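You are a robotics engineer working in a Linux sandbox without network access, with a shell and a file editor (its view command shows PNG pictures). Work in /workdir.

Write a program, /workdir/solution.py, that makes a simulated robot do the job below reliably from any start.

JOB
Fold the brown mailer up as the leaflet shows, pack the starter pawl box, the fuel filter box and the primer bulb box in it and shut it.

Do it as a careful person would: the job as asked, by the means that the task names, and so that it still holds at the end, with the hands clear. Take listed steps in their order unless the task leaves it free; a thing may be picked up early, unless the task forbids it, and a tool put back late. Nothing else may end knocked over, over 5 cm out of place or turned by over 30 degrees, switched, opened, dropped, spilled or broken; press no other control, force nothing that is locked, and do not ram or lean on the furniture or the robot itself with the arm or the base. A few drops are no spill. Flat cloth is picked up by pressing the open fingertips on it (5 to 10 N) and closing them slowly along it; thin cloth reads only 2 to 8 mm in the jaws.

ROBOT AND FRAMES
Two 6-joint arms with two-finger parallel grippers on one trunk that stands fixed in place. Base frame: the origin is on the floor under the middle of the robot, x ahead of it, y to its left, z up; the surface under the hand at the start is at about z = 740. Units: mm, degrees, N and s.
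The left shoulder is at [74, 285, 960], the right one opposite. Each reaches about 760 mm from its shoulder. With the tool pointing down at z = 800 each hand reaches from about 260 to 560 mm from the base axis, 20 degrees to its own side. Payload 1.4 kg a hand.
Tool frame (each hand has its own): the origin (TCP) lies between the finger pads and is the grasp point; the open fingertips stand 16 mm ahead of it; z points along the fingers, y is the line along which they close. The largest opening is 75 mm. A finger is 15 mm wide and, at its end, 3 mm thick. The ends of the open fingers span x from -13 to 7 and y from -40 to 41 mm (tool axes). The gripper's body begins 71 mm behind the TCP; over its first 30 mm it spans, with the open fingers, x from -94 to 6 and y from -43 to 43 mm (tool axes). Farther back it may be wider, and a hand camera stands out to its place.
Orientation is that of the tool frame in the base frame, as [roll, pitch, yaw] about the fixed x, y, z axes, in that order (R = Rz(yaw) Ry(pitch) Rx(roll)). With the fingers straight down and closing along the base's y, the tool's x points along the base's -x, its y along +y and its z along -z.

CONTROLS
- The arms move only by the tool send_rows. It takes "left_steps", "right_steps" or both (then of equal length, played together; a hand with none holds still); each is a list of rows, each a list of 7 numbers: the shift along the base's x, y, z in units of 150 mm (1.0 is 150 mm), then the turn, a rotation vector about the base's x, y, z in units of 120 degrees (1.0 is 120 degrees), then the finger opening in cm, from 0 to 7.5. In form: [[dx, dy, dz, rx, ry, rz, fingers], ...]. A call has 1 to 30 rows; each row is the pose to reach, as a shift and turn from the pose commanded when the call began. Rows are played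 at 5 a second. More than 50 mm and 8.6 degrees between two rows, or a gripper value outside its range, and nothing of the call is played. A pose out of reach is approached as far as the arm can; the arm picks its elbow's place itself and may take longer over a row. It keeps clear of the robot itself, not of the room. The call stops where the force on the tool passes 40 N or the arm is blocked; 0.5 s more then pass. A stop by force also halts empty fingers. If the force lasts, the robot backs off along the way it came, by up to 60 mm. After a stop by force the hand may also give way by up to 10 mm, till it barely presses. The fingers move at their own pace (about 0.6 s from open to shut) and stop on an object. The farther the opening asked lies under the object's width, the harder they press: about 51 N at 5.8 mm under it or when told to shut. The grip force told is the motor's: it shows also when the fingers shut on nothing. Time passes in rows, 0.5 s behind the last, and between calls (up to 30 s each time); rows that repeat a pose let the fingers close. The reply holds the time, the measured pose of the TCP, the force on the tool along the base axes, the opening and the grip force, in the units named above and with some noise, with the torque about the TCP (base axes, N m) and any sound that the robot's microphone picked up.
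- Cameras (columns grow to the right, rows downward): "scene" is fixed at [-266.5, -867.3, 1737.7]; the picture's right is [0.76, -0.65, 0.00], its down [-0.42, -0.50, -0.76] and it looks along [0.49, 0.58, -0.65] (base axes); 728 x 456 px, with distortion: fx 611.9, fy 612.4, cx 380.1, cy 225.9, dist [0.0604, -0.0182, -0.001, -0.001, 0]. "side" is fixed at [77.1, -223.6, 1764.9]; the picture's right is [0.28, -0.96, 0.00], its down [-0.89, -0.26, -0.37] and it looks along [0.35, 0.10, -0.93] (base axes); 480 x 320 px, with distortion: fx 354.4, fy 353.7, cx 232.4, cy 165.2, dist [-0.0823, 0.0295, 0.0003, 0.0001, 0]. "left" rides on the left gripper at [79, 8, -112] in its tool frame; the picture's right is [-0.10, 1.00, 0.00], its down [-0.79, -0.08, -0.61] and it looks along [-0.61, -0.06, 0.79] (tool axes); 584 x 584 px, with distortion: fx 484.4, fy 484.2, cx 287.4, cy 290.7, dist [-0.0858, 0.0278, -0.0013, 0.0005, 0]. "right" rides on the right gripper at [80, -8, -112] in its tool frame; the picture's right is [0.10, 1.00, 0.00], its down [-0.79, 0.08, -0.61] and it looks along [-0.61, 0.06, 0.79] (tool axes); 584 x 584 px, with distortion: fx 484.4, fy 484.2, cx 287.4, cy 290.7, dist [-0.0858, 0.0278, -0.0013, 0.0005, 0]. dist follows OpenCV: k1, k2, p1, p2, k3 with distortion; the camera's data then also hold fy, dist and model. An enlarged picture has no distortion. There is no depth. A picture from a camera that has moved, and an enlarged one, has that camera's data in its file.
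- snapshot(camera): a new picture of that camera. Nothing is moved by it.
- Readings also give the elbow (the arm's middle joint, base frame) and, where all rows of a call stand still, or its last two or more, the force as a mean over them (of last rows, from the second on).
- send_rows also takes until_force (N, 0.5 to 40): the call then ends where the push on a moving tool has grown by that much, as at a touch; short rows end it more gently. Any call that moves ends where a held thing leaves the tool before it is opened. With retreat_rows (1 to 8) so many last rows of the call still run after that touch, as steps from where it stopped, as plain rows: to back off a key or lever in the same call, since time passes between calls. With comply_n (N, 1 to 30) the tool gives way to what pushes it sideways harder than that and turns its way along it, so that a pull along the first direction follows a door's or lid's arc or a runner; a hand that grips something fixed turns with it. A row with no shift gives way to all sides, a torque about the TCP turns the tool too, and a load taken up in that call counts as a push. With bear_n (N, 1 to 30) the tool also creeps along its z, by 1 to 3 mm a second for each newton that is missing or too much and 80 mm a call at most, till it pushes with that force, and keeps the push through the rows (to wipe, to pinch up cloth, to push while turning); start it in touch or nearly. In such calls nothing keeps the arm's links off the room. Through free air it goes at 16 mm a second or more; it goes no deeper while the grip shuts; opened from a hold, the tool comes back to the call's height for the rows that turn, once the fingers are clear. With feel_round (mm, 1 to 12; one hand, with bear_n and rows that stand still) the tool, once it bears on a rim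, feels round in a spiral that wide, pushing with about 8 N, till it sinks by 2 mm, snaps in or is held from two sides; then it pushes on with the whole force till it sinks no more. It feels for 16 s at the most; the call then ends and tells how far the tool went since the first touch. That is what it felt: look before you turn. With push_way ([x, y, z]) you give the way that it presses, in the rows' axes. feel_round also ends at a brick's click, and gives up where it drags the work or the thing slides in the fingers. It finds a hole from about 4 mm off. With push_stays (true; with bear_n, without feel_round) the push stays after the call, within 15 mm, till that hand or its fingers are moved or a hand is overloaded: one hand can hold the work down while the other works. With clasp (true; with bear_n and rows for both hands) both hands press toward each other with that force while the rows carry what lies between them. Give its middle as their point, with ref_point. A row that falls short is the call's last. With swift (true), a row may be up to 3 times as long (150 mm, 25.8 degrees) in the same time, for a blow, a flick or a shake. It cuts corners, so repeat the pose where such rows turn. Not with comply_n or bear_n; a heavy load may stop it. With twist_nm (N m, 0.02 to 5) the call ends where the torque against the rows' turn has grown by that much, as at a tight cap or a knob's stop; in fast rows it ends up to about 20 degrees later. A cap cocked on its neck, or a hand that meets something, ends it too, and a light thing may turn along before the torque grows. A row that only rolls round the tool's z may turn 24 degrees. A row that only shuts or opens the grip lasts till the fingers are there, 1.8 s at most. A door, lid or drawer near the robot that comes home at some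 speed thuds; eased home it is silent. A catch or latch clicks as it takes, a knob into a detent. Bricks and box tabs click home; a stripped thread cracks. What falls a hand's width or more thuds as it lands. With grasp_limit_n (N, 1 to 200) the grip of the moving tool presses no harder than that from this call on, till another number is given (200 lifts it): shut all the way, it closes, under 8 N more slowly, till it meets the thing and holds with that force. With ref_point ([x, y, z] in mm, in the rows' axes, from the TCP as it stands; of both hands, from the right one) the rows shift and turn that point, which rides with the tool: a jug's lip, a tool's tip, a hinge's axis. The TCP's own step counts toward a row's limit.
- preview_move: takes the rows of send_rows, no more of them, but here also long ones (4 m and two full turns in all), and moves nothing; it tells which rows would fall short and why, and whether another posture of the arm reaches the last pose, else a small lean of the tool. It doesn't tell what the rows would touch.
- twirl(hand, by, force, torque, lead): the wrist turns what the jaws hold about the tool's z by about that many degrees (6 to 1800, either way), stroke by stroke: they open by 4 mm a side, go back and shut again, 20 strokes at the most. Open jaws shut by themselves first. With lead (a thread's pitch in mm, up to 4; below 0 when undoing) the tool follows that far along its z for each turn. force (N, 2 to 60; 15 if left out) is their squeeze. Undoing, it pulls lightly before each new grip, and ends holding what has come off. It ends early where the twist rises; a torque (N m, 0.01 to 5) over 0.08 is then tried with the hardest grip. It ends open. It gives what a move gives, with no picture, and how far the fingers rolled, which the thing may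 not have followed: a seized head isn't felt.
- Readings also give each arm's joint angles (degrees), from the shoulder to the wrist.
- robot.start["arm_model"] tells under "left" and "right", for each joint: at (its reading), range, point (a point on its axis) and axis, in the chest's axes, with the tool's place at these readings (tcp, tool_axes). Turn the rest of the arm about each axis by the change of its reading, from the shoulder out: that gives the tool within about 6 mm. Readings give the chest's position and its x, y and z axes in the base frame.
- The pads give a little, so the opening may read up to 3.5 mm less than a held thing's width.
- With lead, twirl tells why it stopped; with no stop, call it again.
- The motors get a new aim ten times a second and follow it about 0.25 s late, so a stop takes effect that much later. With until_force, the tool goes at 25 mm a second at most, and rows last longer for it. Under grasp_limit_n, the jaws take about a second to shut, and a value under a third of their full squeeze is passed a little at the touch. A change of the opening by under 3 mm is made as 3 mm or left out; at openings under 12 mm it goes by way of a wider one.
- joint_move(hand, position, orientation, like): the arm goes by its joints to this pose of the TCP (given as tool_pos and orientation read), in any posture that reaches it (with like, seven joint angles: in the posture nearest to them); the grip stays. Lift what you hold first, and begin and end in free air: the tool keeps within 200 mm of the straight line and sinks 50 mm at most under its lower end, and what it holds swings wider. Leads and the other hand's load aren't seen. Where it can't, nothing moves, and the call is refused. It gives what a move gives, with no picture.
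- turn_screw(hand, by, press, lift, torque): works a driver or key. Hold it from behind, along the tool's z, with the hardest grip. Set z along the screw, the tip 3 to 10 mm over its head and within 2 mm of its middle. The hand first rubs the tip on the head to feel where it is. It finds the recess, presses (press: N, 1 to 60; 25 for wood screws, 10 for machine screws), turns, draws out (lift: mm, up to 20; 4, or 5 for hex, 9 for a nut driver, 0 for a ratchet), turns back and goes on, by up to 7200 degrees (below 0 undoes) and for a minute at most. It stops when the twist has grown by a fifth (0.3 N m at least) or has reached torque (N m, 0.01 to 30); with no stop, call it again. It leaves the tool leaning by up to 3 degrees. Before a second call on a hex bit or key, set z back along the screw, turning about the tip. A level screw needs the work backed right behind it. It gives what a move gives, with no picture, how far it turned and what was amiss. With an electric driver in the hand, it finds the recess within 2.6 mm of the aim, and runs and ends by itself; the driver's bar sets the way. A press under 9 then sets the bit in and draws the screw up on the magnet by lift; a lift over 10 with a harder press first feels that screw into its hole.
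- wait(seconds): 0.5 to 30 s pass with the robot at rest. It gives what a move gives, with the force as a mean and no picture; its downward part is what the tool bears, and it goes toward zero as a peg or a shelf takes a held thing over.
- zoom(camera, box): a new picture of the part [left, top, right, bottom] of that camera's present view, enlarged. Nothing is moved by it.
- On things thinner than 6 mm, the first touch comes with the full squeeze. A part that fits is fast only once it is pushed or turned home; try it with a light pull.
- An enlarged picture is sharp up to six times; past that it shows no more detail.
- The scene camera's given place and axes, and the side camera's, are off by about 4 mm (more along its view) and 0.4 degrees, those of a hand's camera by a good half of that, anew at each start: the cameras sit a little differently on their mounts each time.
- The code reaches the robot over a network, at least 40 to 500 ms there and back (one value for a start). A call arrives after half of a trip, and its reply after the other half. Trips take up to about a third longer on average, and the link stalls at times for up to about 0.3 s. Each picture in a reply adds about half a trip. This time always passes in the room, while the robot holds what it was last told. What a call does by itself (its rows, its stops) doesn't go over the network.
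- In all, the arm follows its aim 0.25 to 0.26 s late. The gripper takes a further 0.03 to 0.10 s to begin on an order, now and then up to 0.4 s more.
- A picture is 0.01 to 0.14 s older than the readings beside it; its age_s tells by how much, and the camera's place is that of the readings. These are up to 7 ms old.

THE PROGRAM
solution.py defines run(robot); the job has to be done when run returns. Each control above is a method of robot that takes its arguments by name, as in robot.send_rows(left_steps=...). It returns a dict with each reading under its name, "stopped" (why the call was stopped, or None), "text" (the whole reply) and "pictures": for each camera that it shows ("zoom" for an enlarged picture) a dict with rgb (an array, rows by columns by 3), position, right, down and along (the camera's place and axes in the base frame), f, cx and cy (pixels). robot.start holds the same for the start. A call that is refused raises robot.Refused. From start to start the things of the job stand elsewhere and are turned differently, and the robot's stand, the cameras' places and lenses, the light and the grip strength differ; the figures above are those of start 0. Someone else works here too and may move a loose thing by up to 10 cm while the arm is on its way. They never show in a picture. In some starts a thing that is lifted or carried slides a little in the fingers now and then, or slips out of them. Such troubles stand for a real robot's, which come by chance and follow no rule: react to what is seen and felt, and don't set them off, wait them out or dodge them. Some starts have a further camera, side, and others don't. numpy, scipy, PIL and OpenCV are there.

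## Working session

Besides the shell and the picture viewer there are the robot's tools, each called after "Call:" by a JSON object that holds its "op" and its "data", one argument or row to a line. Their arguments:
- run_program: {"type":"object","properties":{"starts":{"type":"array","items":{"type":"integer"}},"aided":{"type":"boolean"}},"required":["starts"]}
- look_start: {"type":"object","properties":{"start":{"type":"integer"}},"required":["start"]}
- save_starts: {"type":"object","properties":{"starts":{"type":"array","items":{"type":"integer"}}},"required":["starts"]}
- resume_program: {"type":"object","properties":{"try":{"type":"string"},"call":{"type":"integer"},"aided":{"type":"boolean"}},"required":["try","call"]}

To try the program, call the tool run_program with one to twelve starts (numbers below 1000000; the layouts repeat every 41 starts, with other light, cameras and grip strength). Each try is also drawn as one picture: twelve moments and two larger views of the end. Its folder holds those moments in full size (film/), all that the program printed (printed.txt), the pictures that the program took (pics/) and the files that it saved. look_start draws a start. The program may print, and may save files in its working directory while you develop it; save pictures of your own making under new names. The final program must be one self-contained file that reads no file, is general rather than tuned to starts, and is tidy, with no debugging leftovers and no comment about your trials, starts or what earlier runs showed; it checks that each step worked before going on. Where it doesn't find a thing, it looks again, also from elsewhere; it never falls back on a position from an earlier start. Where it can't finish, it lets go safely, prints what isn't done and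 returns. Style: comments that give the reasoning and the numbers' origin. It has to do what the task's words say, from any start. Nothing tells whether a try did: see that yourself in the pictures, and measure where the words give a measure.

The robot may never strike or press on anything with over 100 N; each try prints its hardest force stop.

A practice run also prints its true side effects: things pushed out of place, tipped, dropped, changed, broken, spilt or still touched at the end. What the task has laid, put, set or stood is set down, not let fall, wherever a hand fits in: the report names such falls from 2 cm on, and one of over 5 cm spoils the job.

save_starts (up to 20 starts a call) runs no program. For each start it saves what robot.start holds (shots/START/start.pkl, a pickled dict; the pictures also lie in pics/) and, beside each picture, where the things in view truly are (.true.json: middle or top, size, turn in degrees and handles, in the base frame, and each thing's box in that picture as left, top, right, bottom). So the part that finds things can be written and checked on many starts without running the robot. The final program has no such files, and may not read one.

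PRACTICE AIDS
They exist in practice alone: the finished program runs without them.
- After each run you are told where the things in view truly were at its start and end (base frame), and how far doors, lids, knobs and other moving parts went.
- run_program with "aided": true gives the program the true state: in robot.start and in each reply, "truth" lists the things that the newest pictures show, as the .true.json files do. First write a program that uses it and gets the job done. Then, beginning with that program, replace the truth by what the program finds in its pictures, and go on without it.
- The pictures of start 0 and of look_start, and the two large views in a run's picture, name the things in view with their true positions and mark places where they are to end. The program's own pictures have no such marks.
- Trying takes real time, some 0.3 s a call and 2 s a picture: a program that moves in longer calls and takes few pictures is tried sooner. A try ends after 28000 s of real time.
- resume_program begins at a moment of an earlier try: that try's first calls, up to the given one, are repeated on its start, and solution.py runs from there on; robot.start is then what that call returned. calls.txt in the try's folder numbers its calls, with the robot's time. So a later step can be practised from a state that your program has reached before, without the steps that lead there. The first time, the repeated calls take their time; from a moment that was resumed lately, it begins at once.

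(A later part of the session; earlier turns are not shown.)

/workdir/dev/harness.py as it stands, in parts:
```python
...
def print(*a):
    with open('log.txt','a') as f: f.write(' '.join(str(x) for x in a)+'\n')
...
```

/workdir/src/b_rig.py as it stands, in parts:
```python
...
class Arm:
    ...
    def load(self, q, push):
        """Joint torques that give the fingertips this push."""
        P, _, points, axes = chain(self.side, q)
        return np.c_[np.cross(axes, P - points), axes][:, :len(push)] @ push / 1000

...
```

```bash
cd /workdir && cat src/b_rig.py
```

```text
# ---------------------------------------------------------------- moving the arms

# The joints act as springs (N m per radian) behind some friction (the angle by which each trails its aim).
STIFFNESS = np.array([80.0, 80, 80, 10, 10, 10])
FRICTION = np.radians([.23, .7, .45, .45, .45, .33])
MOST_LAG = 92.0  # the robot takes an arm for blocked when it trails its aim by some 105 mm
OPEN = 75.0


class Step:
    """A point on a hand's way: fingertip place, tool axes, opening, and the force to exert there."""

    def __init__(self, P=None, R=None, opening=None, push=(0, 0, 0), finger=0, moment=(0, 0, 0)):
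        self.P = None if P is None else np.asarray(P, float)
        self.push = np.r_[push, moment] if len(push) == 3 else push
        self.R, self.opening, self.finger = R, opening, finger

    def after(self, last):
        """This step in full: what it leaves out stays as in the last, and a place given for one finger becomes the middle's."""
        R = last.R if self.R is None else self.R
        opening = last.opening if self.opening is None else self.opening
        return Step(last.P if self.P is None else self.P - self.finger * opening / 2 * R[:, 1], R, opening, self.push)


class Arm:
    def __init__(self, name):
        self.name, self.side = name, 1 if name == "left" else -1
        self.model = ArmModel(self.side)
        self.q = self.goal = self.aim = None  # joint angles: as read, as wanted, as commanded
        self.way, self.moved = np.zeros(6), np.zeros(6)
        self.step = None
        self.opening = self.gap = OPEN
        self.adrift = False  # after a stop, the aim is known only roughly
        self.holding = None

    def read(self, reply):
        R = Rotation.from_euler("xyz", reply[self.name + "_orientation"], degrees=True).as_matrix()
        self.read_pose = np.array(reply[self.name + "_tool_pos"]) + TIP_AHEAD * R[:, 2], R
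        q = inverse(self.side, *self.read_pose)
        if q is None:
            a = np.array(reply[self.name + "_joint angles"])
            q = np.radians([-self.side * a[0], a[1], a[3], a[4], self.side * (a[5] - 90), -self.side * a[6]])
        if self.q is not None:
            self.moved = np.where(abs(q - self.q) > np.radians(.1), np.sign(q - self.q), self.moved)
        self.q, self.gap = q, reply[self.name + "_opening"]
        self.force = np.array(reply[self.name + "_ft_force"])

    def pose(self):
        return self.model.pose(self.q, self.moved, weight_torques(self.side, self.q) - self.strain())

    def balls(self, q, opening):
        """The balls that cover the arm, where they truly are at these joint readings."""
        centres, radii = arm_balls(self.side, q + self.model.zero, opening)
        return centres + self.model.pose(q)[0] - chain(self.side, q + self.model.zero)[0], radii

    def strain(self):
        """Joint torques beyond friction: what the arm presses with."""
        if self.aim is None:
            return np.zeros(6)
        lag = self.aim - self.q
        return STIFFNESS * (lag - np.clip(lag, -FRICTION, FRICTION))

    def push(self):
        """The force at the fingertips that best explains the strain."""
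        P, _, points, axes = chain(self.side, self.q)
        scatter = STIFFNESS * FRICTION
        return np.linalg.lstsq(np.cross(axes, P - points) / 1000 / scatter[:, None], self.strain() / scatter, rcond=None)[0]

    def load(self, q, push):
        """Joint torques that give the fingertips this push."""
        P, _, points, axes = chain(self.side, q)
        return np.c_[np.cross(axes, P - points), axes][:, :len(push)] @ push / 1000

    def give(self, way):
        """How many mm the fingertips yield for each newton along this way."""
        torques = self.load(self.q, way)
        return 1000 * torques @ (torques * (1 / STIFFNESS + self.model.flex))

    def command(self, q, push):
        """The aim that brings the joints to q: ahead of it by their friction and by the spring the push needs."""
        change = q - self.goal
        moving = abs(change) > np.radians(.08)
        self.way = np.where(moving, np.sign(change), self.way)
        self.goal = np.where(moving, q, self.goal)
        give = self.load(q, push) * (1 / STIFFNESS + self.model.flex)
        give *= MOST_LAG / max(MOST_LAG, np.linalg.norm(chain(self.side, q + give)[0] - chain(self.side, q)[0]))
        aim = q + self.way * (FRICTION + ArmModel.PLAY) + give
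        short = 4 - body_clearance(self.side, aim)
        if 0 < short < 40:
            P, R = chain(self.side, aim)[:2]
            aim = inverse(self.side, P - short * BACKWARD, R)
        return np.clip(aim, LOW + np.radians(.7), HIGH - np.radians(.7))


class Rig:
    """Both arms, moved in true coordinates."""

    def __init__(self, robot):
        self.robot = robot
        self.arms = {name: Arm(name) for name in HANDS}
        self.heard = []
        self.take(robot.start)

    def take(self, reply):
        self.reply = reply
        for arm in self.arms.values():
            arm.read(reply)
        self.heard += [line for line in reply["text"].split("\n") if line.startswith("heard")]

    def wait(self, seconds):
        self.take(self.robot.wait(seconds=seconds))

    def jump(self, name, P, R):
        """Go by the joints through free air; this also tells exactly what the arm's aim is."""
        arm = self.arms[name]
        q = arm.model.joints(np.asarray(P, float), R)
        tip, axes = chain(arm.side, q)[:2]
        a = np.degrees(q)
        self.take(self.robot.joint_move(
            hand=name, position=(tip - TIP_AHEAD * axes[:, 2]).tolist(),
            orientation=Rotation.from_matrix(axes).as_euler("xyz", degrees=True).tolist(),
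            like=[-arm.side * a[0], a[1], 0, a[2], a[3], 90 + arm.side * a[4], -arm.side * a[5]]))
        arm.goal, arm.aim, arm.way, arm.adrift = q, q, np.zeros(6), False
        arm.step = Step(np.asarray(P, float), R, arm.opening)

    def move(self, speed=20.0, pause=0, by_joints=False, **ways):
        """Lead the hands through their steps together, at about `speed` mm a row. Tells whether all was played."""
        options = {k: ways.pop(k) for k in list(ways) if k not in HANDS}
        ways = {name: way if isinstance(way, list) else [way] for name, way in ways.items()}
        rows, last = {name: [] for name in ways}, {name: self.arms[name].step for name in ways}
        for k in range(max(len(way) for way in ways.values())):
            legs = {name: (last[name], way[min(k, len(way) - 1)].after(last[name])) for name, way in ways.items()}
            count = max(self.length(name, *leg, speed, by_joints) for name, leg in legs.items())
            for name, (a, b) in legs.items():
                for f in np.arange(1, count + 1) / count:
                    if by_joints:
                        q = (1 - f) * self.solve(name, a.P, a.R) + f * self.solve(name, b.P, b.R)
                    else:
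                        q = self.solve(name, a.P + f * (b.P - a.P), Rotation.from_rotvec(f * rotvec(b.R @ a.R.T)).as_matrix() @ a.R)
                    rows[name].append((q, a.push + f * (b.push - a.push), b.opening))
                last[name] = b
        for name, planned in rows.items():
            arm = self.arms[name]
            aims = [(arm.command(q, push), opening) for q, push, opening in planned]
            rows[name], arm.step = aims + aims[-1:] * pause, last[name]
        return self.play(rows, **options)

    def lead(self, name, steps, most=20.0, **options):
        """Follow steps under a load that is only roughly known: each is aimed beyond by what the last ones fell short."""
        beyond = np.zeros(3)
        for step in steps:
            self.move(**{name: Step(step.P + beyond, step.R, step.opening, step.push, step.finger)}, **options)
            self.note(f'lead {beyond}', name)
            beyond = beyond - .7 * (self.miss(name) + beyond)
            beyond *= most / max(most, np.linalg.norm(beyond))

    def length(self, name, a, b, speed, by_joints):
        far = np.linalg.norm(b.P - a.P) + 2.5 * np.linalg.norm(b.push[:3] - a.push[:3])
        angle = np.linalg.norm(rotvec(b.R @ a.R.T))
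        if by_joints:
            angle = abs(self.solve(name, a.P, a.R) - self.solve(name, b.P, b.R)).max()
        return int(max(1, np.ceil(far / speed), np.ceil(np.degrees(angle) / min(7, speed / 3))))

    def solve(self, name, P, R):
        """Joint angles for a pose. Just beyond the arm's range the fingertips still go to P, and the hand leans a little."""
        arm = self.arms[name]
        q = arm.model.joints(P, R)
        if margin(q) >= 1:
            return q

        def errors(q):
            at, axes = arm.model.pose(q)
            return np.r_[at - P, np.degrees(rotvec(axes @ R.T)) / 5]

        bounds = LOW + np.radians(1), HIGH - np.radians(1)
        fit = least_squares(errors, np.clip(arm.q if q is None else q, *bounds), bounds=bounds, ftol=1e-4)
        if np.linalg.norm(fit.fun) > 3:
            raise Trouble(f"the {name} hand cannot reach {np.round(P)}")
        return fit.x

    def play(self, rows, **options):
        """Send joint aims as rows, split so that none exceeds the 50 mm and 8.6 degrees allowed."""
        def tcp(name, q):
            P, R = chain(self.arms[name].side, q)[:2]
            return P - TIP_AHEAD * R[:, 2], R

        fine = {name: [] for name in rows}
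        before = {name: self.arms[name].aim for name in rows}
        for k in range(len(next(iter(rows.values())))):
            ends = [(tcp(name, before[name]), tcp(name, rows[name][k][0])) for name in rows]
            count = int(max(max(np.linalg.norm(b[0] - a[0]) / 44, np.linalg.norm(rotvec(b[1] @ a[1].T)) / .13) for a, b in ends)) + 1
            for name in rows:
                q, opening = rows[name][k]
                fine[name] += [(before[name] + (q - before[name]) * i / count, opening) for i in range(1, count + 1)]
                before[name] = q
        for first in range(0, len(next(iter(fine.values()))), 30):
            steps, played = {}, {}
            for name, part in fine.items():
                arm, part = self.arms[name], part[first:first + 30]
                P0, R0 = tcp(name, arm.aim)
                poses = [(*tcp(name, q), opening) for q, opening in part]
                steps[name + "_steps"] = [[*((P - P0) / 150).tolist(), *(np.degrees(rotvec(R @ R0.T)) / 120).tolist(), float(opening) / 10]
                                          for P, R, opening in poses]
                played[name] = [(arm.aim, arm.opening)] + part
            try:
                self.take(self.robot.send_rows(**steps, **options))
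            except self.robot.Refused as refusal:
                self.break_off({name: aims[0] for name, aims in played.items()})
                raise Trouble(f"a move was refused: {refusal}")
            if stopped := self.reply["stopped"]:  # the robot now aims both arms where they stand
                self.break_off({name: (arm.q, arm.opening) for name, arm in self.arms.items()})
                if "left the tool" in stopped:
                    return False
                raise Trouble(f"a move was stopped: {stopped}")
            if short := re.search(r"(\w+) hand out of reach.*?row (\d+).*?short by ([\d.]+) mm", self.reply["text"]):
                name, row, missing = short[1], int(short[2]), float(short[3])  # the call ended part of the way through this row
                (a, _), (b, opening) = played[name][row - 1:row + 1]
                share = missing / max(missing, 1, np.linalg.norm(tcp(name, b)[0] - tcp(name, a)[0]))
                self.break_off({hand: aims[row] for hand, aims in played.items()} | {name: (b + share * (a - b), opening)})
                raise Trouble("a move fell short")
            for name, aims in played.items():
                self.arms[name].aim, self.arms[name].opening = aims[-1]
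        return True

    def break_off(self, aims):
        """A move did not run to its end. Go on from these aims and openings, which are right only roughly."""
        for name, (aim, opening) in aims.items():
            arm = self.arms[name]
            arm.goal, arm.aim, arm.opening, arm.way, arm.adrift = arm.q, aim, opening, np.zeros(6), True
            arm.step = Step(*arm.pose(), opening)

    def miss(self, name):
        """How far the fingertips are from where they were sent."""
        arm = self.arms[name]
        return arm.pose()[0] - arm.step.P

    def settle(self, *names, within=1.5, tries=4):
        """In free air: nudge the joints until the fingertips are where they were sent.

        Friction scatters, so a nudge starts out too weak and grows only for a joint that has not got there.
        """
        effort = {name: np.zeros(6) for name in names}
        for _ in range(tries):
            rows = {}
            for name in names:
                arm = self.arms[name]
                if np.linalg.norm(self.miss(name)) < within:
                    continue
                arm.goal = self.solve(name, arm.step.P, arm.step.R)
                error = arm.goal + ArmModel.PLAY * arm.moved - arm.q
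                way = np.sign(error) * (abs(error) > np.radians([.1, .1, .1, .15, .15, .3]))
                arm.way = effort[name] = way * np.where(way * effort[name] > 0, abs(effort[name]) + .3, .75)
                rows[name] = [(np.where(way == 0, arm.q, arm.goal + arm.way * (FRICTION + ArmModel.PLAY)), arm.opening)]
            if not rows:
                return
            self.play(rows)
```

```bash
cd /workdir && ls runs/092_start22 | head; cat runs/092_start22/printed.txt runs/092_start26/printed.txt | cut -c1-200; grep -n -i -B3 -A1 "stop" runs/092_start22/calls.txt | head -20; python3 - <<'E'
import pickle,glob
for d in sorted(glob.glob('runs/0[89]*/rec.pkl')):
    L=pickle.load(open(d,'rb'))
    for i,(n,k,r) in enumerate(L):
        s=r.get('stopped')
        if s and 'left the tool' not in s:
            p=[x for x in L[:i] if 'left_ft_force' in x[2]][-1][2]
            print(d[5:17],i,s[:60],[a for a in k],'before L',p['left_ft_force'],'R',p['right_ft_force'],p['left_tool_pos'],p['right_tool_pos'])
E
```

```text
calls.txt
film
film.png
pics
printed.txt
solution.py
While folding the left side wall: a move was stopped: stopped in row 6 (left hand): the force on the tool passed its limit at 40 N (the readings are from after the stop); the commanded pose is now the
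The mailer is folded, packed and shut.
While raising the front and back walls: a move was stopped: stopped in row 3 (left hand): the force on the tool passed its limit at 40 N (the readings are from after the stop); the commanded pose is n
The mailer is folded, packed and shut.
087_start46/ 108 stopped in row 1 (left hand): the arm was blocked (hand on s ['left_steps'] before L [-2.0, 16.1, -2.0] R [-1.2, -5.5, 23.2] [389.7, 84.8, 765.0] [396.4, -2.0, 751.7]
087_start46/ 124 stopped in row 3 (left hand): the arm was blocked (hand on s ['left_steps'] before L [-4.2, 15.8, 4.2] R [-3.2, -5.0, 21.7] [386.4, 79.0, 761.1] [396.5, -9.5, 751.7]
087_start46/ 145 stopped in row 3 (left hand): the arm was blocked (hand on s ['left_steps'] before L [-4.6, 16.1, 4.9] R [-3.2, -4.3, 23.2] [388.8, 71.4, 761.8] [396.8, -17.4, 751.3]
088_start44/ 172 stopped in row 3 (right hand): the force on the tool passed  ['left_steps'] before L [-1.1, 7.0, -0.1] R [1.6, -2.3, 21.6] [434.2, 189.1, 854.0] [417.7, -66.7, 757.9]
088_start44/ 199 stopped in row 3 (right hand): the force on the tool passed  ['left_steps'] before L [-0.4, 5.2, 0.4] R [0.2, -2.3, 20.5] [437.5, 172.9, 870.4] [417.1, -69.3, 758.0]
088_start48/ 141 stopped in row 2 (left hand): the force on the tool passed i ['right_steps'] before L [0.7, 1.3, 20.8] R [-0.4, -5.9, -0.1] [386.9, 49.6, 756.8] [422.7, -185.7, 870.9]
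089_start48/ 489 stopped in row 7 (left hand): the force on the tool passed i ['left_steps'] before L [-2.5, -0.1, -0.5] R [-0.2, 0.6, -0.3] [663.1, 145.8, 795.5] [362.7, -219.7, 1037.0]
089_start52/ 393 stopped in row 7 (left hand): the force on the tool passed i ['left_steps'] before L [2.3, -1.4, -0.7] R [0.1, -0.1, 0.9] [679.8, 112.8, 793.4] [375.5, -208.2, 1044.0]
089_start56/ 434 stopped in row 8 (left hand): the force on the tool passed i ['left_steps'] before L [-2.2, 0.6, 0.1] R [0.7, 0.7, 0.2] [683.1, 215.0, 784.3] [365.9, -211.9, 1041.4]
091_start86/ 162 stopped in row 1 (left hand): the force on the tool passed i ['right_steps'] before L [0.5, 0.6, 19.9] R [-1.6, -5.2, -1.2] [381.0, 50.4, 759.4] [399.0, -190.4, 871.2]
097_start98/ 148 stopped in row 3 (right hand): the force on the tool passed  ['left_steps'] before L [-1.9, 5.9, -0.2] R [2.9, -0.8, 17.8] [429.2, 206.2, 854.2] [386.5, -38.6, 761.2]
```

```bash
cd /workdir && cp -r src bak/src_2005 && python3 dev/final.py && python3 -m py_compile solution.py && wc -l solution.py && cp solution.py bak/solution_v2.py && grep -nE "open\(|pickle|truth|self\.note|self\.log|print\(|start [0-9]|run [0-9]" solution.py; awk 'length>140' solution.py | wc -l; sed -n 1,30p solution.py; grep -n "def stand_back" -A22 solution.py
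```

```text
undefined top self
/workdir/solution.py 2274 lines; longest 140 over 150: 0
2274 solution.py
2262:                print(f"While {what}: {trouble}.")
2272:            print("Not done:", "; ".join(what for what, _ in stages[k:]))
2274:    print("The mailer is folded, packed and shut.")
0
"""Fold the brown mailer as its leaflet shows, pack the three parts boxes in it and shut it.

The leaflet's steps: front and back walls up, the four ears in, each side wall up and rolled over its ears until its tabs
click, the parts in, the lid's wings and tuck bent, the lid shut.

The arms are soft and their readings are degrees off, so the program first calibrates them on the flat blank, whose outline
is a known pattern. From then on it works in true coordinates, and makes forces by aiming the springy joints beyond where
the fingers are to be. Every step begins and ends with a look through the hand cameras, to which a model of the creased
card is fitted. A step that did not work is begun again from what is then seen.

Units are mm, degrees, N and s. Places on the card follow from its measured outline. Forces and moments on creases are those
at which this card bends, and each crease is bent past its goal by as much as it springs back.
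"""
import re
from functools import partial

import cv2
import numpy as np
from scipy.optimize import least_squares
from scipy.spatial import cKDTree
from scipy.spatial.transform import Rotation

BENCH = 740.0
UP = np.array([0.0, 0.0, 1.0])
BACKWARD = np.array([-1.0, 0.0, 0.0])
HANDS = ("left", "right")
TAGS = {"left": "L", "right": "R"}


class Trouble(Exception):
1649:    def stand_back(self, name):
1650-        """Push the back wall upright from behind; its worn crease keeps it there.
1651-
1652-        Folding the ears has tipped it, and tipped ears stand too high for a side wall to roll over them. On the way in,
1653-        the gripper's body, 104 mm up, has to pass behind the wing of the leaning lid.
1654-        """
1655-        rig, m, s = self.rig, self.mailer, -self.rig.arms[name].side
1656-        crease = Crease(m, "back", s * 83)
1657-        for force in (1.5, 2.5, 3.5):
1658-            if m.angles["back"] > 81:
1659-                return
1660-            tipped = np.clip(m.angles["back"], 58, 76)
1661-            behind = m.at(s * 83, 75 + 104 * cosd(tipped) / sind(tipped), 28)
1662-            self.travel(name, Step(behind + m.way(s * 60, 0, 25), self.side_axes(name, 55, 0), 0))
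1663-            rig.move(**{name: [Step(behind), Step(crease.polar(38, 65, 8))]})
1664-            rig.move(**{name: Step(crease.polar(38, 89, 8), push=crease.turned(0, -force, 90))}, speed=10, pause=2)
1665-            rig.wait(4)
1666-            rig.move(**{name: [Step(crease.polar(38, 60, 8)), Step(m.at(s * 143, 95, 53))]})
1667-            self.park(name)
1668-            m.angles["back"] = fit_mailer([self.card_evidence(self.hand_view(name))], m.bent(back=85), ("back", "lid")).angles["back"]
1669-        self.expect("back", 79)
1670-
1671-    def roll_pose(self, name, out, up, lean, opening, push):
```

Call:
{"op": "run_program", "data": {
  "starts": [30,31,32,33,34,35,36,37,38,39,40]
}}

```text
start 30: the program ran to its end; ended at 1191 s after 602 calls; force stops 0; side effects: none; picture: runs/098_start30/film.png
truly, at the start (base frame, mm): brown mailer middle [523.0, -58.0, 741.0], turned 107.0 degrees; starter pawl box middle [351.0, 314.0, 751.0], turned -104.0 degrees; brown mailer inside top [519.0, -59.0, 743.0], turned 107.0 degrees; fuel filter box middle [284.0, 201.0, 752.0], turned -139.0 degrees; primer bulb box middle [348.0, -373.0, 750.0], turned -155.0 degrees; brown mailer left lid wing middle [388.0, -215.0, 741.0], turned to 0.0 degrees (shut 90.0, open 0.0); brown mailer lid middle [356.0, -109.0, 741.0], turned to -0.0 degrees (shut 90.0, open 0.0); brown mailer tuck flap middle [277.0, -133.0, 741.0], turned to -0.0 degrees (shut 90.0, open 0.0); brown mailer left back ear middle [476.0, -198.0, 741.0], turned to 0.0 degrees (shut 90.0, open 0.0); brown mailer back wall middle [439.0, -84.0, 741.0], turned to -0.0 degrees (shut 90.0, open 0.0); brown mailer right lid wing middle [324.0, -4.0, 741.0], turned to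 0.0 degrees (shut 90.0, open 0.0); brown mailer right back ear middle [405.0, 31.0, 741.0], turned to 0.0 degrees (shut 90.0, open 0.0); brown mailer left outer wall middle [561.0, -182.0, 741.0], turned to -0.0 degrees (shut 90.0, open 0.0); brown mailer left wall top middle [572.0, -215.0, 741.0], turned to 0.0 degrees (shut 90.0, open 0.0); brown mailer left inner wall middle [582.0, -248.0, 741.0], turned to 0.0 degrees (shut 90.0, open 0.0); brown mailer right inner wall middle [465.0, 132.0, 741.0], turned to 0.0 degrees (shut 90.0, open 0.0)
truly, at the end (base frame, mm): brown mailer middle [384.0, 8.0, 741.0], turned -91.0 degrees; starter pawl box middle [392.0, 67.0, 754.0], turned 178.0 degrees; fuel filter box middle [389.0, 20.0, 755.0], turned 178.0 degrees; primer bulb box middle [390.0, -45.0, 753.0], turned 178.0 degrees; brown mailer left wall top middle [386.0, 103.0, 804.0], turned to 93.4 degrees (shut 90.0, open 0.0); brown mailer right wall top middle [381.0, -87.0, 805.0], turned to 88.0 degrees (shut 90.0, open 0.0); brown mailer left lid wing middle [387.0, 95.0, 779.0], turned to 89.0 degrees (shut 90.0, open 0.0); brown mailer left outer wall middle [386.0, 107.0, 773.0], turned to 89.6 degrees (shut 90.0, open 0.0); brown mailer left front ear middle [354.0, 104.0, 772.0], turned to 89.5 degrees (shut 90.0, open 0.0); brown mailer left inner wall middle [386.0, 99.0, 773.0], turned to 86.0 degrees (shut 90.0, open 0.0); brown mailer left back ear middle [417.0, 102.0, 771.0], turned to 89.5 degrees (shut 90.0, open 0.0); brown mailer right outer wall middle [381.0, -90.0, 773.0], turned to 89.6 degrees (shut 90.0, open 0.0); brown mailer right lid wing middle [383.0, -79.0, 779.0], turned to 89.1 degrees (shut 90.0, open 0.0); brown mailer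 right front ear middle [349.0, -86.0, 772.0], turned to 89.5 degrees (shut 90.0, open 0.0); brown mailer right inner wall middle [381.0, -83.0, 774.0], turned to 91.3 degrees (shut 90.0, open 0.0); brown mailer lid middle [384.0, 8.0, 802.0], turned to 91.5 degrees (shut 90.0, open 0.0)
truly, parts that move: brown mailer left lid wing turns from 90 (shut) to 0 (open) degrees: 0 at the start, -0.5 to 166 on the way, 89 at the end; brown mailer lid turns from 90 (shut) to 0 (open) degrees: -0 at the start, -16 to 91.5 on the way, 91.5 at the end; brown mailer tuck flap turns from 90 (shut) to 0 (open) degrees: -0 at the start, -1.4 to 123.6 on the way, 88.1 at the end; brown mailer left back ear turns from 90 (shut) to 0 (open) degrees: 0 at the start, -27.8 to 155 on the way, 89.5 at the end; brown mailer back wall turns from 90 (shut) to 0 (open) degrees: -0 at the start, -0 to 148.1 on the way, 90.9 at the end; brown mailer right lid wing turns from 90 (shut) to 0 (open) degrees: 0 at the start, -0.3 to 165.8 on the way, 89.1 at the end; brown mailer right back ear turns from 90 (shut) to 0 (open) degrees: 0 at the start, -27.8 to 150.5 on the way, 89.5 at the end; brown mailer left outer wall turns from 90 (shut) to 0 (open) degrees: -0 at the start, -0 to 90.4 on the way, 89.6 at the end
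While folding the left side wall: the side wall is not between the fingers.
The mailer is folded, packed and shut.

start 31: the program ran to its end; ended at 1013 s after 561 calls; force stops 0; side effects: none; picture: runs/098_start31/film.png
truly, at the start (base frame, mm): brown mailer middle [442.0, -111.0, 741.0], turned 127.0 degrees; starter pawl box middle [330.0, 317.0, 751.0], turned 117.0 degrees; brown mailer inside top [439.0, -113.0, 743.0], turned 127.0 degrees; fuel filter box middle [446.0, 154.0, 752.0], turned -170.0 degrees; primer bulb box middle [309.0, -405.0, 750.0], turned -125.0 degrees; brown mailer lid middle [302.0, -215.0, 741.0], turned to -0.0 degrees (shut 90.0, open 0.0); brown mailer back wall middle [371.0, -164.0, 741.0], turned to -0.0 degrees (shut 90.0, open 0.0); brown mailer left lid wing middle [368.0, -304.0, 741.0], turned to 0.0 degrees (shut 90.0, open 0.0); brown mailer tuck flap middle [236.0, -265.0, 741.0], turned to -0.0 degrees (shut 90.0, open 0.0); brown mailer left back ear middle [445.0, -258.0, 741.0], turned to 0.0 degrees (shut 90.0, open 0.0); brown mailer right lid wing middle [236.0, -127.0, 741.0], turned to 0.0 degrees (shut 90.0, open 0.0); brown mailer right back ear middle [301.0, -67.0, 741.0], turned to 0.0 degrees (shut 90.0, open 0.0); brown mailer left outer wall middle [520.0, -214.0, 741.0], turned to -0.0 degrees (shut 90.0, open 0.0); brown mailer right outer wall middle [364.0, -7.0, 741.0], turned to -0.0 degrees (shut 90.0, open 0.0); brown mailer left wall top middle [541.0, -242.0, 741.0], turned to 0.0 degrees (shut 90.0, open 0.0); brown mailer right wall top middle [343.0, 21.0, 741.0], turned to 0.0 degrees (shut 90.0, open 0.0)
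truly, at the end (base frame, mm): brown mailer middle [385.0, -9.0, 741.0], turned -95.0 degrees; starter pawl box middle [398.0, 49.0, 754.0], turned 174.0 degrees; brown mailer inside top [389.0, -9.0, 743.0], turned -95.0 degrees; fuel filter box middle [394.0, 2.0, 755.0], turned 175.0 degrees; primer bulb box middle [390.0, -61.0, 753.0], turned -4.0 degrees; brown mailer right wall top middle [377.0, -103.0, 805.0], turned to 81.9 degrees (shut 90.0, open 0.0); brown mailer left wall top middle [393.0, 86.0, 805.0], turned to 89.2 degrees (shut 90.0, open 0.0); brown mailer right lid wing middle [378.0, -95.0, 779.0], turned to 90.2 degrees (shut 90.0, open 0.0); brown mailer right outer wall middle [376.0, -107.0, 773.0], turned to 89.6 degrees (shut 90.0, open 0.0); brown mailer right inner wall middle [377.0, -100.0, 774.0], turned to 97.4 degrees (shut 90.0, open 0.0); brown mailer right front ear middle [345.0, -101.0, 772.0], turned to 89.5 degrees (shut 90.0, open 0.0); brown mailer left lid wing middle [393.0, 78.0, 779.0], turned to 89.1 degrees (shut 90.0, open 0.0); brown mailer left outer wall middle [393.0, 90.0, 773.0], turned to 89.6 degrees (shut 90.0, open 0.0); brown mailer left front ear middle [361.0, 89.0, 772.0], turned to 89.5 degrees (shut 90.0, open 0.0); brown mailer right back ear middle [407.0, -106.0, 771.0], turned to 89.5 degrees (shut 90.0, open 0.0); brown mailer left inner wall middle [393.0, 83.0, 774.0], turned to 90.2 degrees (shut 90.0, open 0.0)
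truly, parts that move: brown mailer lid turns from 90 (shut) to 0 (open) degrees: -0 at the start, -15.5 to 91.3 on the way, 91.3 at the end; brown mailer back wall turns from 90 (shut) to 0 (open) degrees: -0 at the start, -0 to 144.9 on the way, 91.1 at the end; brown mailer left lid wing turns from 90 (shut) to 0 (open) degrees: 0 at the start, 0 to 166.3 on the way, 89.1 at the end; brown mailer tuck flap turns from 90 (shut) to 0 (open) degrees: -0 at the start, -1.2 to 123.9 on the way, 88.3 at the end; brown mailer left back ear turns from 90 (shut) to 0 (open) degrees: 0 at the start, -20 to 153.4 on the way, 89.5 at the end; brown mailer right lid wing turns from 90 (shut) to 0 (open) degrees: 0 at the start, 0 to 169.7 on the way, 90.2 at the end; brown mailer right back ear turns from 90 (shut) to 0 (open) degrees: 0 at the start, -20 to 152.2 on the way, 89.5 at the end; brown mailer left outer wall turns from 90 (shut) to 0 (open) degrees: -0 at the start, -0 to 90.4 on the way, 89.6 at the end
The mailer is folded, packed and shut.

start 32: the program ran to its end; ended at 972 s after 570 calls; force stops 0; side effects: none; picture: runs/098_start32/film.png
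truly, at the start (base frame, mm): brown mailer middle [306.0, -81.0, 741.0], turned -124.0 degrees; starter pawl box middle [237.0, 212.0, 751.0], turned 85.0 degrees; brown mailer inside top [310.0, -84.0, 743.0], turned -124.0 degrees; fuel filter box middle [398.0, 187.0, 752.0], turned -123.0 degrees; primer bulb box middle [278.0, -328.0, 750.0], turned 172.0 degrees; brown mailer back wall middle [380.0, -130.0, 741.0], turned to -0.0 degrees (shut 90.0, open 0.0); brown mailer left front ear middle [301.0, 66.0, 741.0], turned to -0.0 degrees (shut 90.0, open 0.0); brown mailer right back ear middle [312.0, -229.0, 741.0], turned to 0.0 degrees (shut 90.0, open 0.0); brown mailer lid middle [451.0, -178.0, 741.0], turned to -0.0 degrees (shut 90.0, open 0.0); brown mailer left wall top middle [398.0, 56.0, 741.0], turned to 0.0 degrees (shut 90.0, open 0.0); brown mailer left inner wall middle [417.0, 84.0, 741.0], turned to 0.0 degrees (shut 90.0, open 0.0); brown mailer left outer wall middle [378.0, 27.0, 741.0], turned to -0.0 degrees (shut 90.0, open 0.0); brown mailer right lid wing middle [391.0, -270.0, 741.0], turned to 0.0 degrees (shut 90.0, open 0.0); brown mailer right outer wall middle [234.0, -190.0, 741.0], turned to -0.0 degrees (shut 90.0, open 0.0); brown mailer left back ear middle [445.0, -30.0, 741.0], turned to 0.0 degrees (shut 90.0, open 0.0); brown mailer right wall top middle [215.0, -219.0, 741.0], turned to 0.0 degrees (shut 90.0, open 0.0)
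truly, at the end (base frame, mm): brown mailer middle [369.0, 0.0, 741.0], turned -89.0 degrees; starter pawl box middle [376.0, 58.0, 754.0], turned -179.0 degrees; brown mailer inside top [373.0, 0.0, 743.0], turned -89.0 degrees; primer bulb box middle [375.0, -54.0, 753.0], turned -179.0 degrees; brown mailer right wall top middle [370.0, -96.0, 805.0], turned to 89.6 degrees (shut 90.0, open 0.0); brown mailer left wall top middle [367.0, 95.0, 805.0], turned to 87.9 degrees (shut 90.0, open 0.0); brown mailer right lid wing middle [372.0, -88.0, 779.0], turned to 89.1 degrees (shut 90.0, open 0.0); brown mailer right outer wall middle [371.0, -99.0, 773.0], turned to 89.6 degrees (shut 90.0, open 0.0); brown mailer left lid wing middle [369.0, 87.0, 779.0], turned to 89.1 degrees (shut 90.0, open 0.0); brown mailer left outer wall middle [367.0, 98.0, 773.0], turned to 89.6 degrees (shut 90.0, open 0.0); brown mailer right front ear middle [339.0, -96.0, 772.0], turned to 89.5 degrees (shut 90.0, open 0.0); brown mailer right inner wall middle [370.0, -92.0, 774.0], turned to 89.7 degrees (shut 90.0, open 0.0); brown mailer left inner wall middle [367.0, 91.0, 774.0], turned to 91.5 degrees (shut 90.0, open 0.0); brown mailer left front ear middle [335.0, 94.0, 772.0], turned to 89.5 degrees (shut 90.0, open 0.0); brown mailer left back ear middle [398.0, 95.0, 771.0], turned to 89.5 degrees (shut 90.0, open 0.0); brown mailer lid middle [369.0, 0.0, 802.0], turned to 91.5 degrees (shut 90.0, open 0.0)
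truly, parts that move: brown mailer back wall turns from 90 (shut) to 0 (open) degrees: -0 at the start, -0 to 146.1 on the way, 90.9 at the end; brown mailer left front ear turns from 90 (shut) to 0 (open) degrees: -0 at the start, -33.8 to 165.6 on the way, 89.5 at the end; brown mailer right back ear turns from 90 (shut) to 0 (open) degrees: 0 at the start, -23.2 to 155 on the way, 89.5 at the end; brown mailer lid turns from 90 (shut) to 0 (open) degrees: -0 at the start, -15.4 to 91.5 on the way, 91.5 at the end; brown mailer left wall top turns from 90 (shut) to 0 (open) degrees: 0 at the start, -0.1 to 99.3 on the way, 87.9 at the end; brown mailer left inner wall turns from 90 (shut) to 0 (open) degrees: 0 at the start, 0 to 108.2 on the way, 91.5 at the end; brown mailer left outer wall turns from 90 (shut) to 0 (open) degrees: -0 at the start, -0.3 to 90.4 on the way, 89.6 at the end; brown mailer right lid wing turns from 90 (shut) to 0 (open) degrees: 0 at the start, -0.1 to 166.4 on the way, 89.1 at the end
The mailer is folded, packed and shut.

start 33: the program ran to its end; ended at 885 s after 545 calls; force stops 0; side effects: none; picture: runs/098_start33/film.png
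truly, at the start (base frame, mm): brown mailer middle [383.0, 40.0, 741.0], turned 180.0 degrees; starter pawl box middle [287.0, 284.0, 751.0], turned -166.0 degrees; brown mailer inside top [383.0, 36.0, 743.0], turned 180.0 degrees; fuel filter box middle [264.0, 427.0, 752.0], turned -176.0 degrees; primer bulb box middle [368.0, -301.0, 750.0], turned 37.0 degrees; brown mailer right back ear middle [262.0, -46.0, 741.0], turned to 0.0 degrees (shut 90.0, open 0.0); brown mailer right lid wing middle [271.0, -134.0, 741.0], turned to 0.0 degrees (shut 90.0, open 0.0); brown mailer right outer wall middle [253.0, 41.0, 741.0], turned to -0.0 degrees (shut 90.0, open 0.0); brown mailer back wall middle [382.0, -48.0, 741.0], turned to -0.0 degrees (shut 90.0, open 0.0); brown mailer right wall top middle [218.0, 41.0, 741.0], turned to -0.0 degrees (shut 90.0, open 0.0); brown mailer right inner wall middle [183.0, 41.0, 741.0], turned to -0.0 degrees (shut 90.0, open 0.0); brown mailer lid middle [381.0, -134.0, 741.0], turned to -0.0 degrees (shut 90.0, open 0.0); brown mailer right front ear middle [263.0, 128.0, 741.0], turned to -0.0 degrees (shut 90.0, open 0.0); brown mailer tuck flap middle [381.0, -217.0, 741.0], turned to -0.0 degrees (shut 90.0, open 0.0); brown mailer front wall middle [383.0, 128.0, 741.0], turned to 0.0 degrees (shut 90.0, open 0.0); brown mailer left back ear middle [502.0, -47.0, 741.0], turned to 0.0 degrees (shut 90.0, open 0.0)
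truly, at the end (base frame, mm): brown mailer middle [399.0, -7.0, 741.0], turned -89.0 degrees; starter pawl box middle [405.0, 51.0, 754.0], turned -180.0 degrees; fuel filter box middle [407.0, 4.0, 755.0], turned -179.0 degrees; primer bulb box middle [409.0, -61.0, 753.0], turned 0.0 degrees; brown mailer right wall top middle [401.0, -102.0, 805.0], turned to 89.2 degrees (shut 90.0, open 0.0); brown mailer left wall top middle [398.0, 89.0, 804.0], turned to 93.7 degrees (shut 90.0, open 0.0); brown mailer right lid wing middle [402.0, -94.0, 779.0], turned to 89.1 degrees (shut 90.0, open 0.0); brown mailer right outer wall middle [401.0, -105.0, 773.0], turned to 89.6 degrees (shut 90.0, open 0.0); brown mailer right front ear middle [369.0, -102.0, 772.0], turned to 89.5 degrees (shut 90.0, open 0.0); brown mailer right inner wall middle [401.0, -98.0, 774.0], turned to 90.1 degrees (shut 90.0, open 0.0); brown mailer left lid wing middle [399.0, 81.0, 779.0], turned to 89.0 degrees (shut 90.0, open 0.0); brown mailer left outer wall middle [398.0, 92.0, 773.0], turned to 89.6 degrees (shut 90.0, open 0.0); brown mailer left front ear middle [366.0, 88.0, 772.0], turned to 89.5 degrees (shut 90.0, open 0.0); brown mailer left inner wall middle [398.0, 85.0, 773.0], turned to 85.7 degrees (shut 90.0, open 0.0); brown mailer right back ear middle [432.0, -101.0, 771.0], turned to 89.5 degrees (shut 90.0, open 0.0); brown mailer left back ear middle [429.0, 89.0, 771.0], turned to 89.5 degrees (shut 90.0, open 0.0)
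truly, parts that move: brown mailer right back ear turns from 90 (shut) to 0 (open) degrees: 0 at the start, -26.1 to 148.8 on the way, 89.5 at the end; brown mailer right lid wing turns from 90 (shut) to 0 (open) degrees: 0 at the start, 0 to 167.6 on the way, 89.1 at the end; brown mailer right outer wall turns from 90 (shut) to 0 (open) degrees: -0 at the start, -0 to 90.4 on the way, 89.6 at the end; brown mailer back wall turns from 90 (shut) to 0 (open) degrees: -0 at the start, -0 to 147.2 on the way, 91.1 at the end; brown mailer right wall top turns from 90 (shut) to 0 (open) degrees: -0 at the start, -0 to 98.3 on the way, 89.2 at the end; brown mailer right inner wall turns from 90 (shut) to 0 (open) degrees: -0 at the start, -0 to 109.9 on the way, 90.1 at the end; brown mailer lid turns from 90 (shut) to 0 (open) degrees: -0 at the start, -14.7 to 91.3 on the way, 91.3 at the end; brown mailer right front ear turns from 90 (shut) to 0 (open) degrees: -0 at the start, -26.9 to 171 on the way, 89.5 at the end
The mailer is folded, packed and shut.

start 34: the program ran to its end; ended at 986 s after 534 calls; force stops 0; side effects: none; picture: runs/098_start34/film.png
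truly, at the start (base frame, mm): brown mailer middle [387.0, -231.0, 741.0], turned -157.0 degrees; starter pawl box middle [478.0, 207.0, 751.0], turned 160.0 degrees; brown mailer inside top [389.0, -234.0, 743.0], turned -157.0 degrees; fuel filter box middle [438.0, 6.0, 752.0], turned -174.0 degrees; primer bulb box middle [528.0, -553.0, 750.0], turned -24.0 degrees; brown mailer right outer wall middle [267.0, -281.0, 741.0], turned to -0.0 degrees (shut 90.0, open 0.0); brown mailer right wall top middle [235.0, -295.0, 741.0], turned to 0.0 degrees (shut 90.0, open 0.0); brown mailer right inner wall middle [204.0, -308.0, 741.0], turned to 0.0 degrees (shut 90.0, open 0.0); brown mailer right back ear middle [310.0, -357.0, 741.0], turned to 0.0 degrees (shut 90.0, open 0.0); brown mailer right front ear middle [243.0, -198.0, 741.0], turned to -0.0 degrees (shut 90.0, open 0.0); brown mailer back wall middle [421.0, -312.0, 741.0], turned to -0.0 degrees (shut 90.0, open 0.0); brown mailer front wall middle [353.0, -150.0, 741.0], turned to 0.0 degrees (shut 90.0, open 0.0); brown mailer right lid wing middle [354.0, -435.0, 741.0], turned to 0.0 degrees (shut 90.0, open 0.0); brown mailer lid middle [455.0, -391.0, 741.0], turned to -0.0 degrees (shut 90.0, open 0.0); brown mailer left outer wall middle [507.0, -180.0, 741.0], turned to -0.0 degrees (shut 90.0, open 0.0); brown mailer left back ear middle [531.0, -264.0, 741.0], turned to 0.0 degrees (shut 90.0, open 0.0)
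truly, at the end (base frame, mm): brown mailer middle [389.0, -1.0, 741.0], turned -92.0 degrees; starter pawl box middle [396.0, 57.0, 754.0], turned 177.0 degrees; brown mailer inside top [393.0, -1.0, 743.0], turned -92.0 degrees; fuel filter box middle [393.0, 9.0, 755.0], turned 177.0 degrees; primer bulb box middle [395.0, -53.0, 753.0], turned -1.0 degrees; brown mailer right wall top middle [387.0, -96.0, 804.0], turned to 92.3 degrees (shut 90.0, open 0.0); brown mailer left wall top middle [392.0, 94.0, 804.0], turned to 93.1 degrees (shut 90.0, open 0.0); brown mailer right lid wing middle [388.0, -88.0, 779.0], turned to 89.0 degrees (shut 90.0, open 0.0); brown mailer right outer wall middle [386.0, -99.0, 773.0], turned to 89.6 degrees (shut 90.0, open 0.0); brown mailer left lid wing middle [393.0, 87.0, 779.0], turned to 89.0 degrees (shut 90.0, open 0.0); brown mailer left outer wall middle [392.0, 98.0, 773.0], turned to 89.6 degrees (shut 90.0, open 0.0); brown mailer right front ear middle [355.0, -95.0, 772.0], turned to 89.5 degrees (shut 90.0, open 0.0); brown mailer left front ear middle [361.0, 95.0, 772.0], turned to 89.5 degrees (shut 90.0, open 0.0); brown mailer right inner wall middle [387.0, -92.0, 773.0], turned to 87.1 degrees (shut 90.0, open 0.0); brown mailer left inner wall middle [392.0, 91.0, 773.0], turned to 86.2 degrees (shut 90.0, open 0.0); brown mailer left back ear middle [423.0, 93.0, 771.0], turned to 89.5 degrees (shut 90.0, open 0.0)
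truly, parts that move: brown mailer right outer wall turns from 90 (shut) to 0 (open) degrees: -0 at the start, -0 to 90.4 on the way, 89.6 at the end; brown mailer right wall top turns from 90 (shut) to 0 (open) degrees: 0 at the start, 0 to 98.1 on the way, 92.3 at the end; brown mailer right inner wall turns from 90 (shut) to 0 (open) degrees: 0 at the start, 0 to 109.5 on the way, 87.1 at the end; brown mailer right back ear turns from 90 (shut) to 0 (open) degrees: 0 at the start, -24.8 to 153 on the way, 89.5 at the end; brown mailer right front ear turns from 90 (shut) to 0 (open) degrees: -0 at the start, -31.4 to 164.2 on the way, 89.5 at the end; brown mailer back wall turns from 90 (shut) to 0 (open) degrees: -0 at the start, -0 to 146.7 on the way, 90.9 at the end; brown mailer front wall turns from 90 (shut) to 0 (open) degrees: 0 at the start, -0.1 to 149.3 on the way, 89.4 at the end; brown mailer right lid wing turns from 90 (shut) to 0 (open) degrees: 0 at the start, -0.1 to 165.8 on the way, 89 at the end
The mailer is folded, packed and shut.

start 35: the program ran to its end; ended at 991 s after 569 calls; force stops 0; side effects: none; picture: runs/098_start35/film.png
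truly, at the start (base frame, mm): brown mailer middle [455.0, -55.0, 741.0], turned 43.0 degrees; starter pawl box middle [334.0, 322.0, 751.0], turned -176.0 degrees; brown mailer inside top [452.0, -52.0, 743.0], turned 43.0 degrees; fuel filter box middle [499.0, 217.0, 752.0], turned 121.0 degrees; primer bulb box middle [430.0, -298.0, 750.0], turned 42.0 degrees; brown mailer left back ear middle [308.0, -74.0, 741.0], turned to 0.0 degrees (shut 90.0, open 0.0); brown mailer left wall top middle [335.0, -168.0, 741.0], turned to 0.0 degrees (shut 90.0, open 0.0); brown mailer left outer wall middle [360.0, -144.0, 741.0], turned to -0.0 degrees (shut 90.0, open 0.0); brown mailer left inner wall middle [310.0, -191.0, 741.0], turned to 0.0 degrees (shut 90.0, open 0.0); brown mailer left lid wing middle [255.0, -3.0, 741.0], turned to 0.0 degrees (shut 90.0, open 0.0); brown mailer tuck flap middle [279.0, 132.0, 741.0], turned to -0.0 degrees (shut 90.0, open 0.0); brown mailer left front ear middle [427.0, -200.0, 741.0], turned to -0.0 degrees (shut 90.0, open 0.0); brown mailer back wall middle [394.0, 9.0, 741.0], turned to -0.0 degrees (shut 90.0, open 0.0); brown mailer lid middle [335.0, 72.0, 741.0], turned to -0.0 degrees (shut 90.0, open 0.0); brown mailer right lid wing middle [415.0, 148.0, 741.0], turned to 0.0 degrees (shut 90.0, open 0.0); brown mailer front wall middle [515.0, -119.0, 741.0], turned to 0.0 degrees (shut 90.0, open 0.0)
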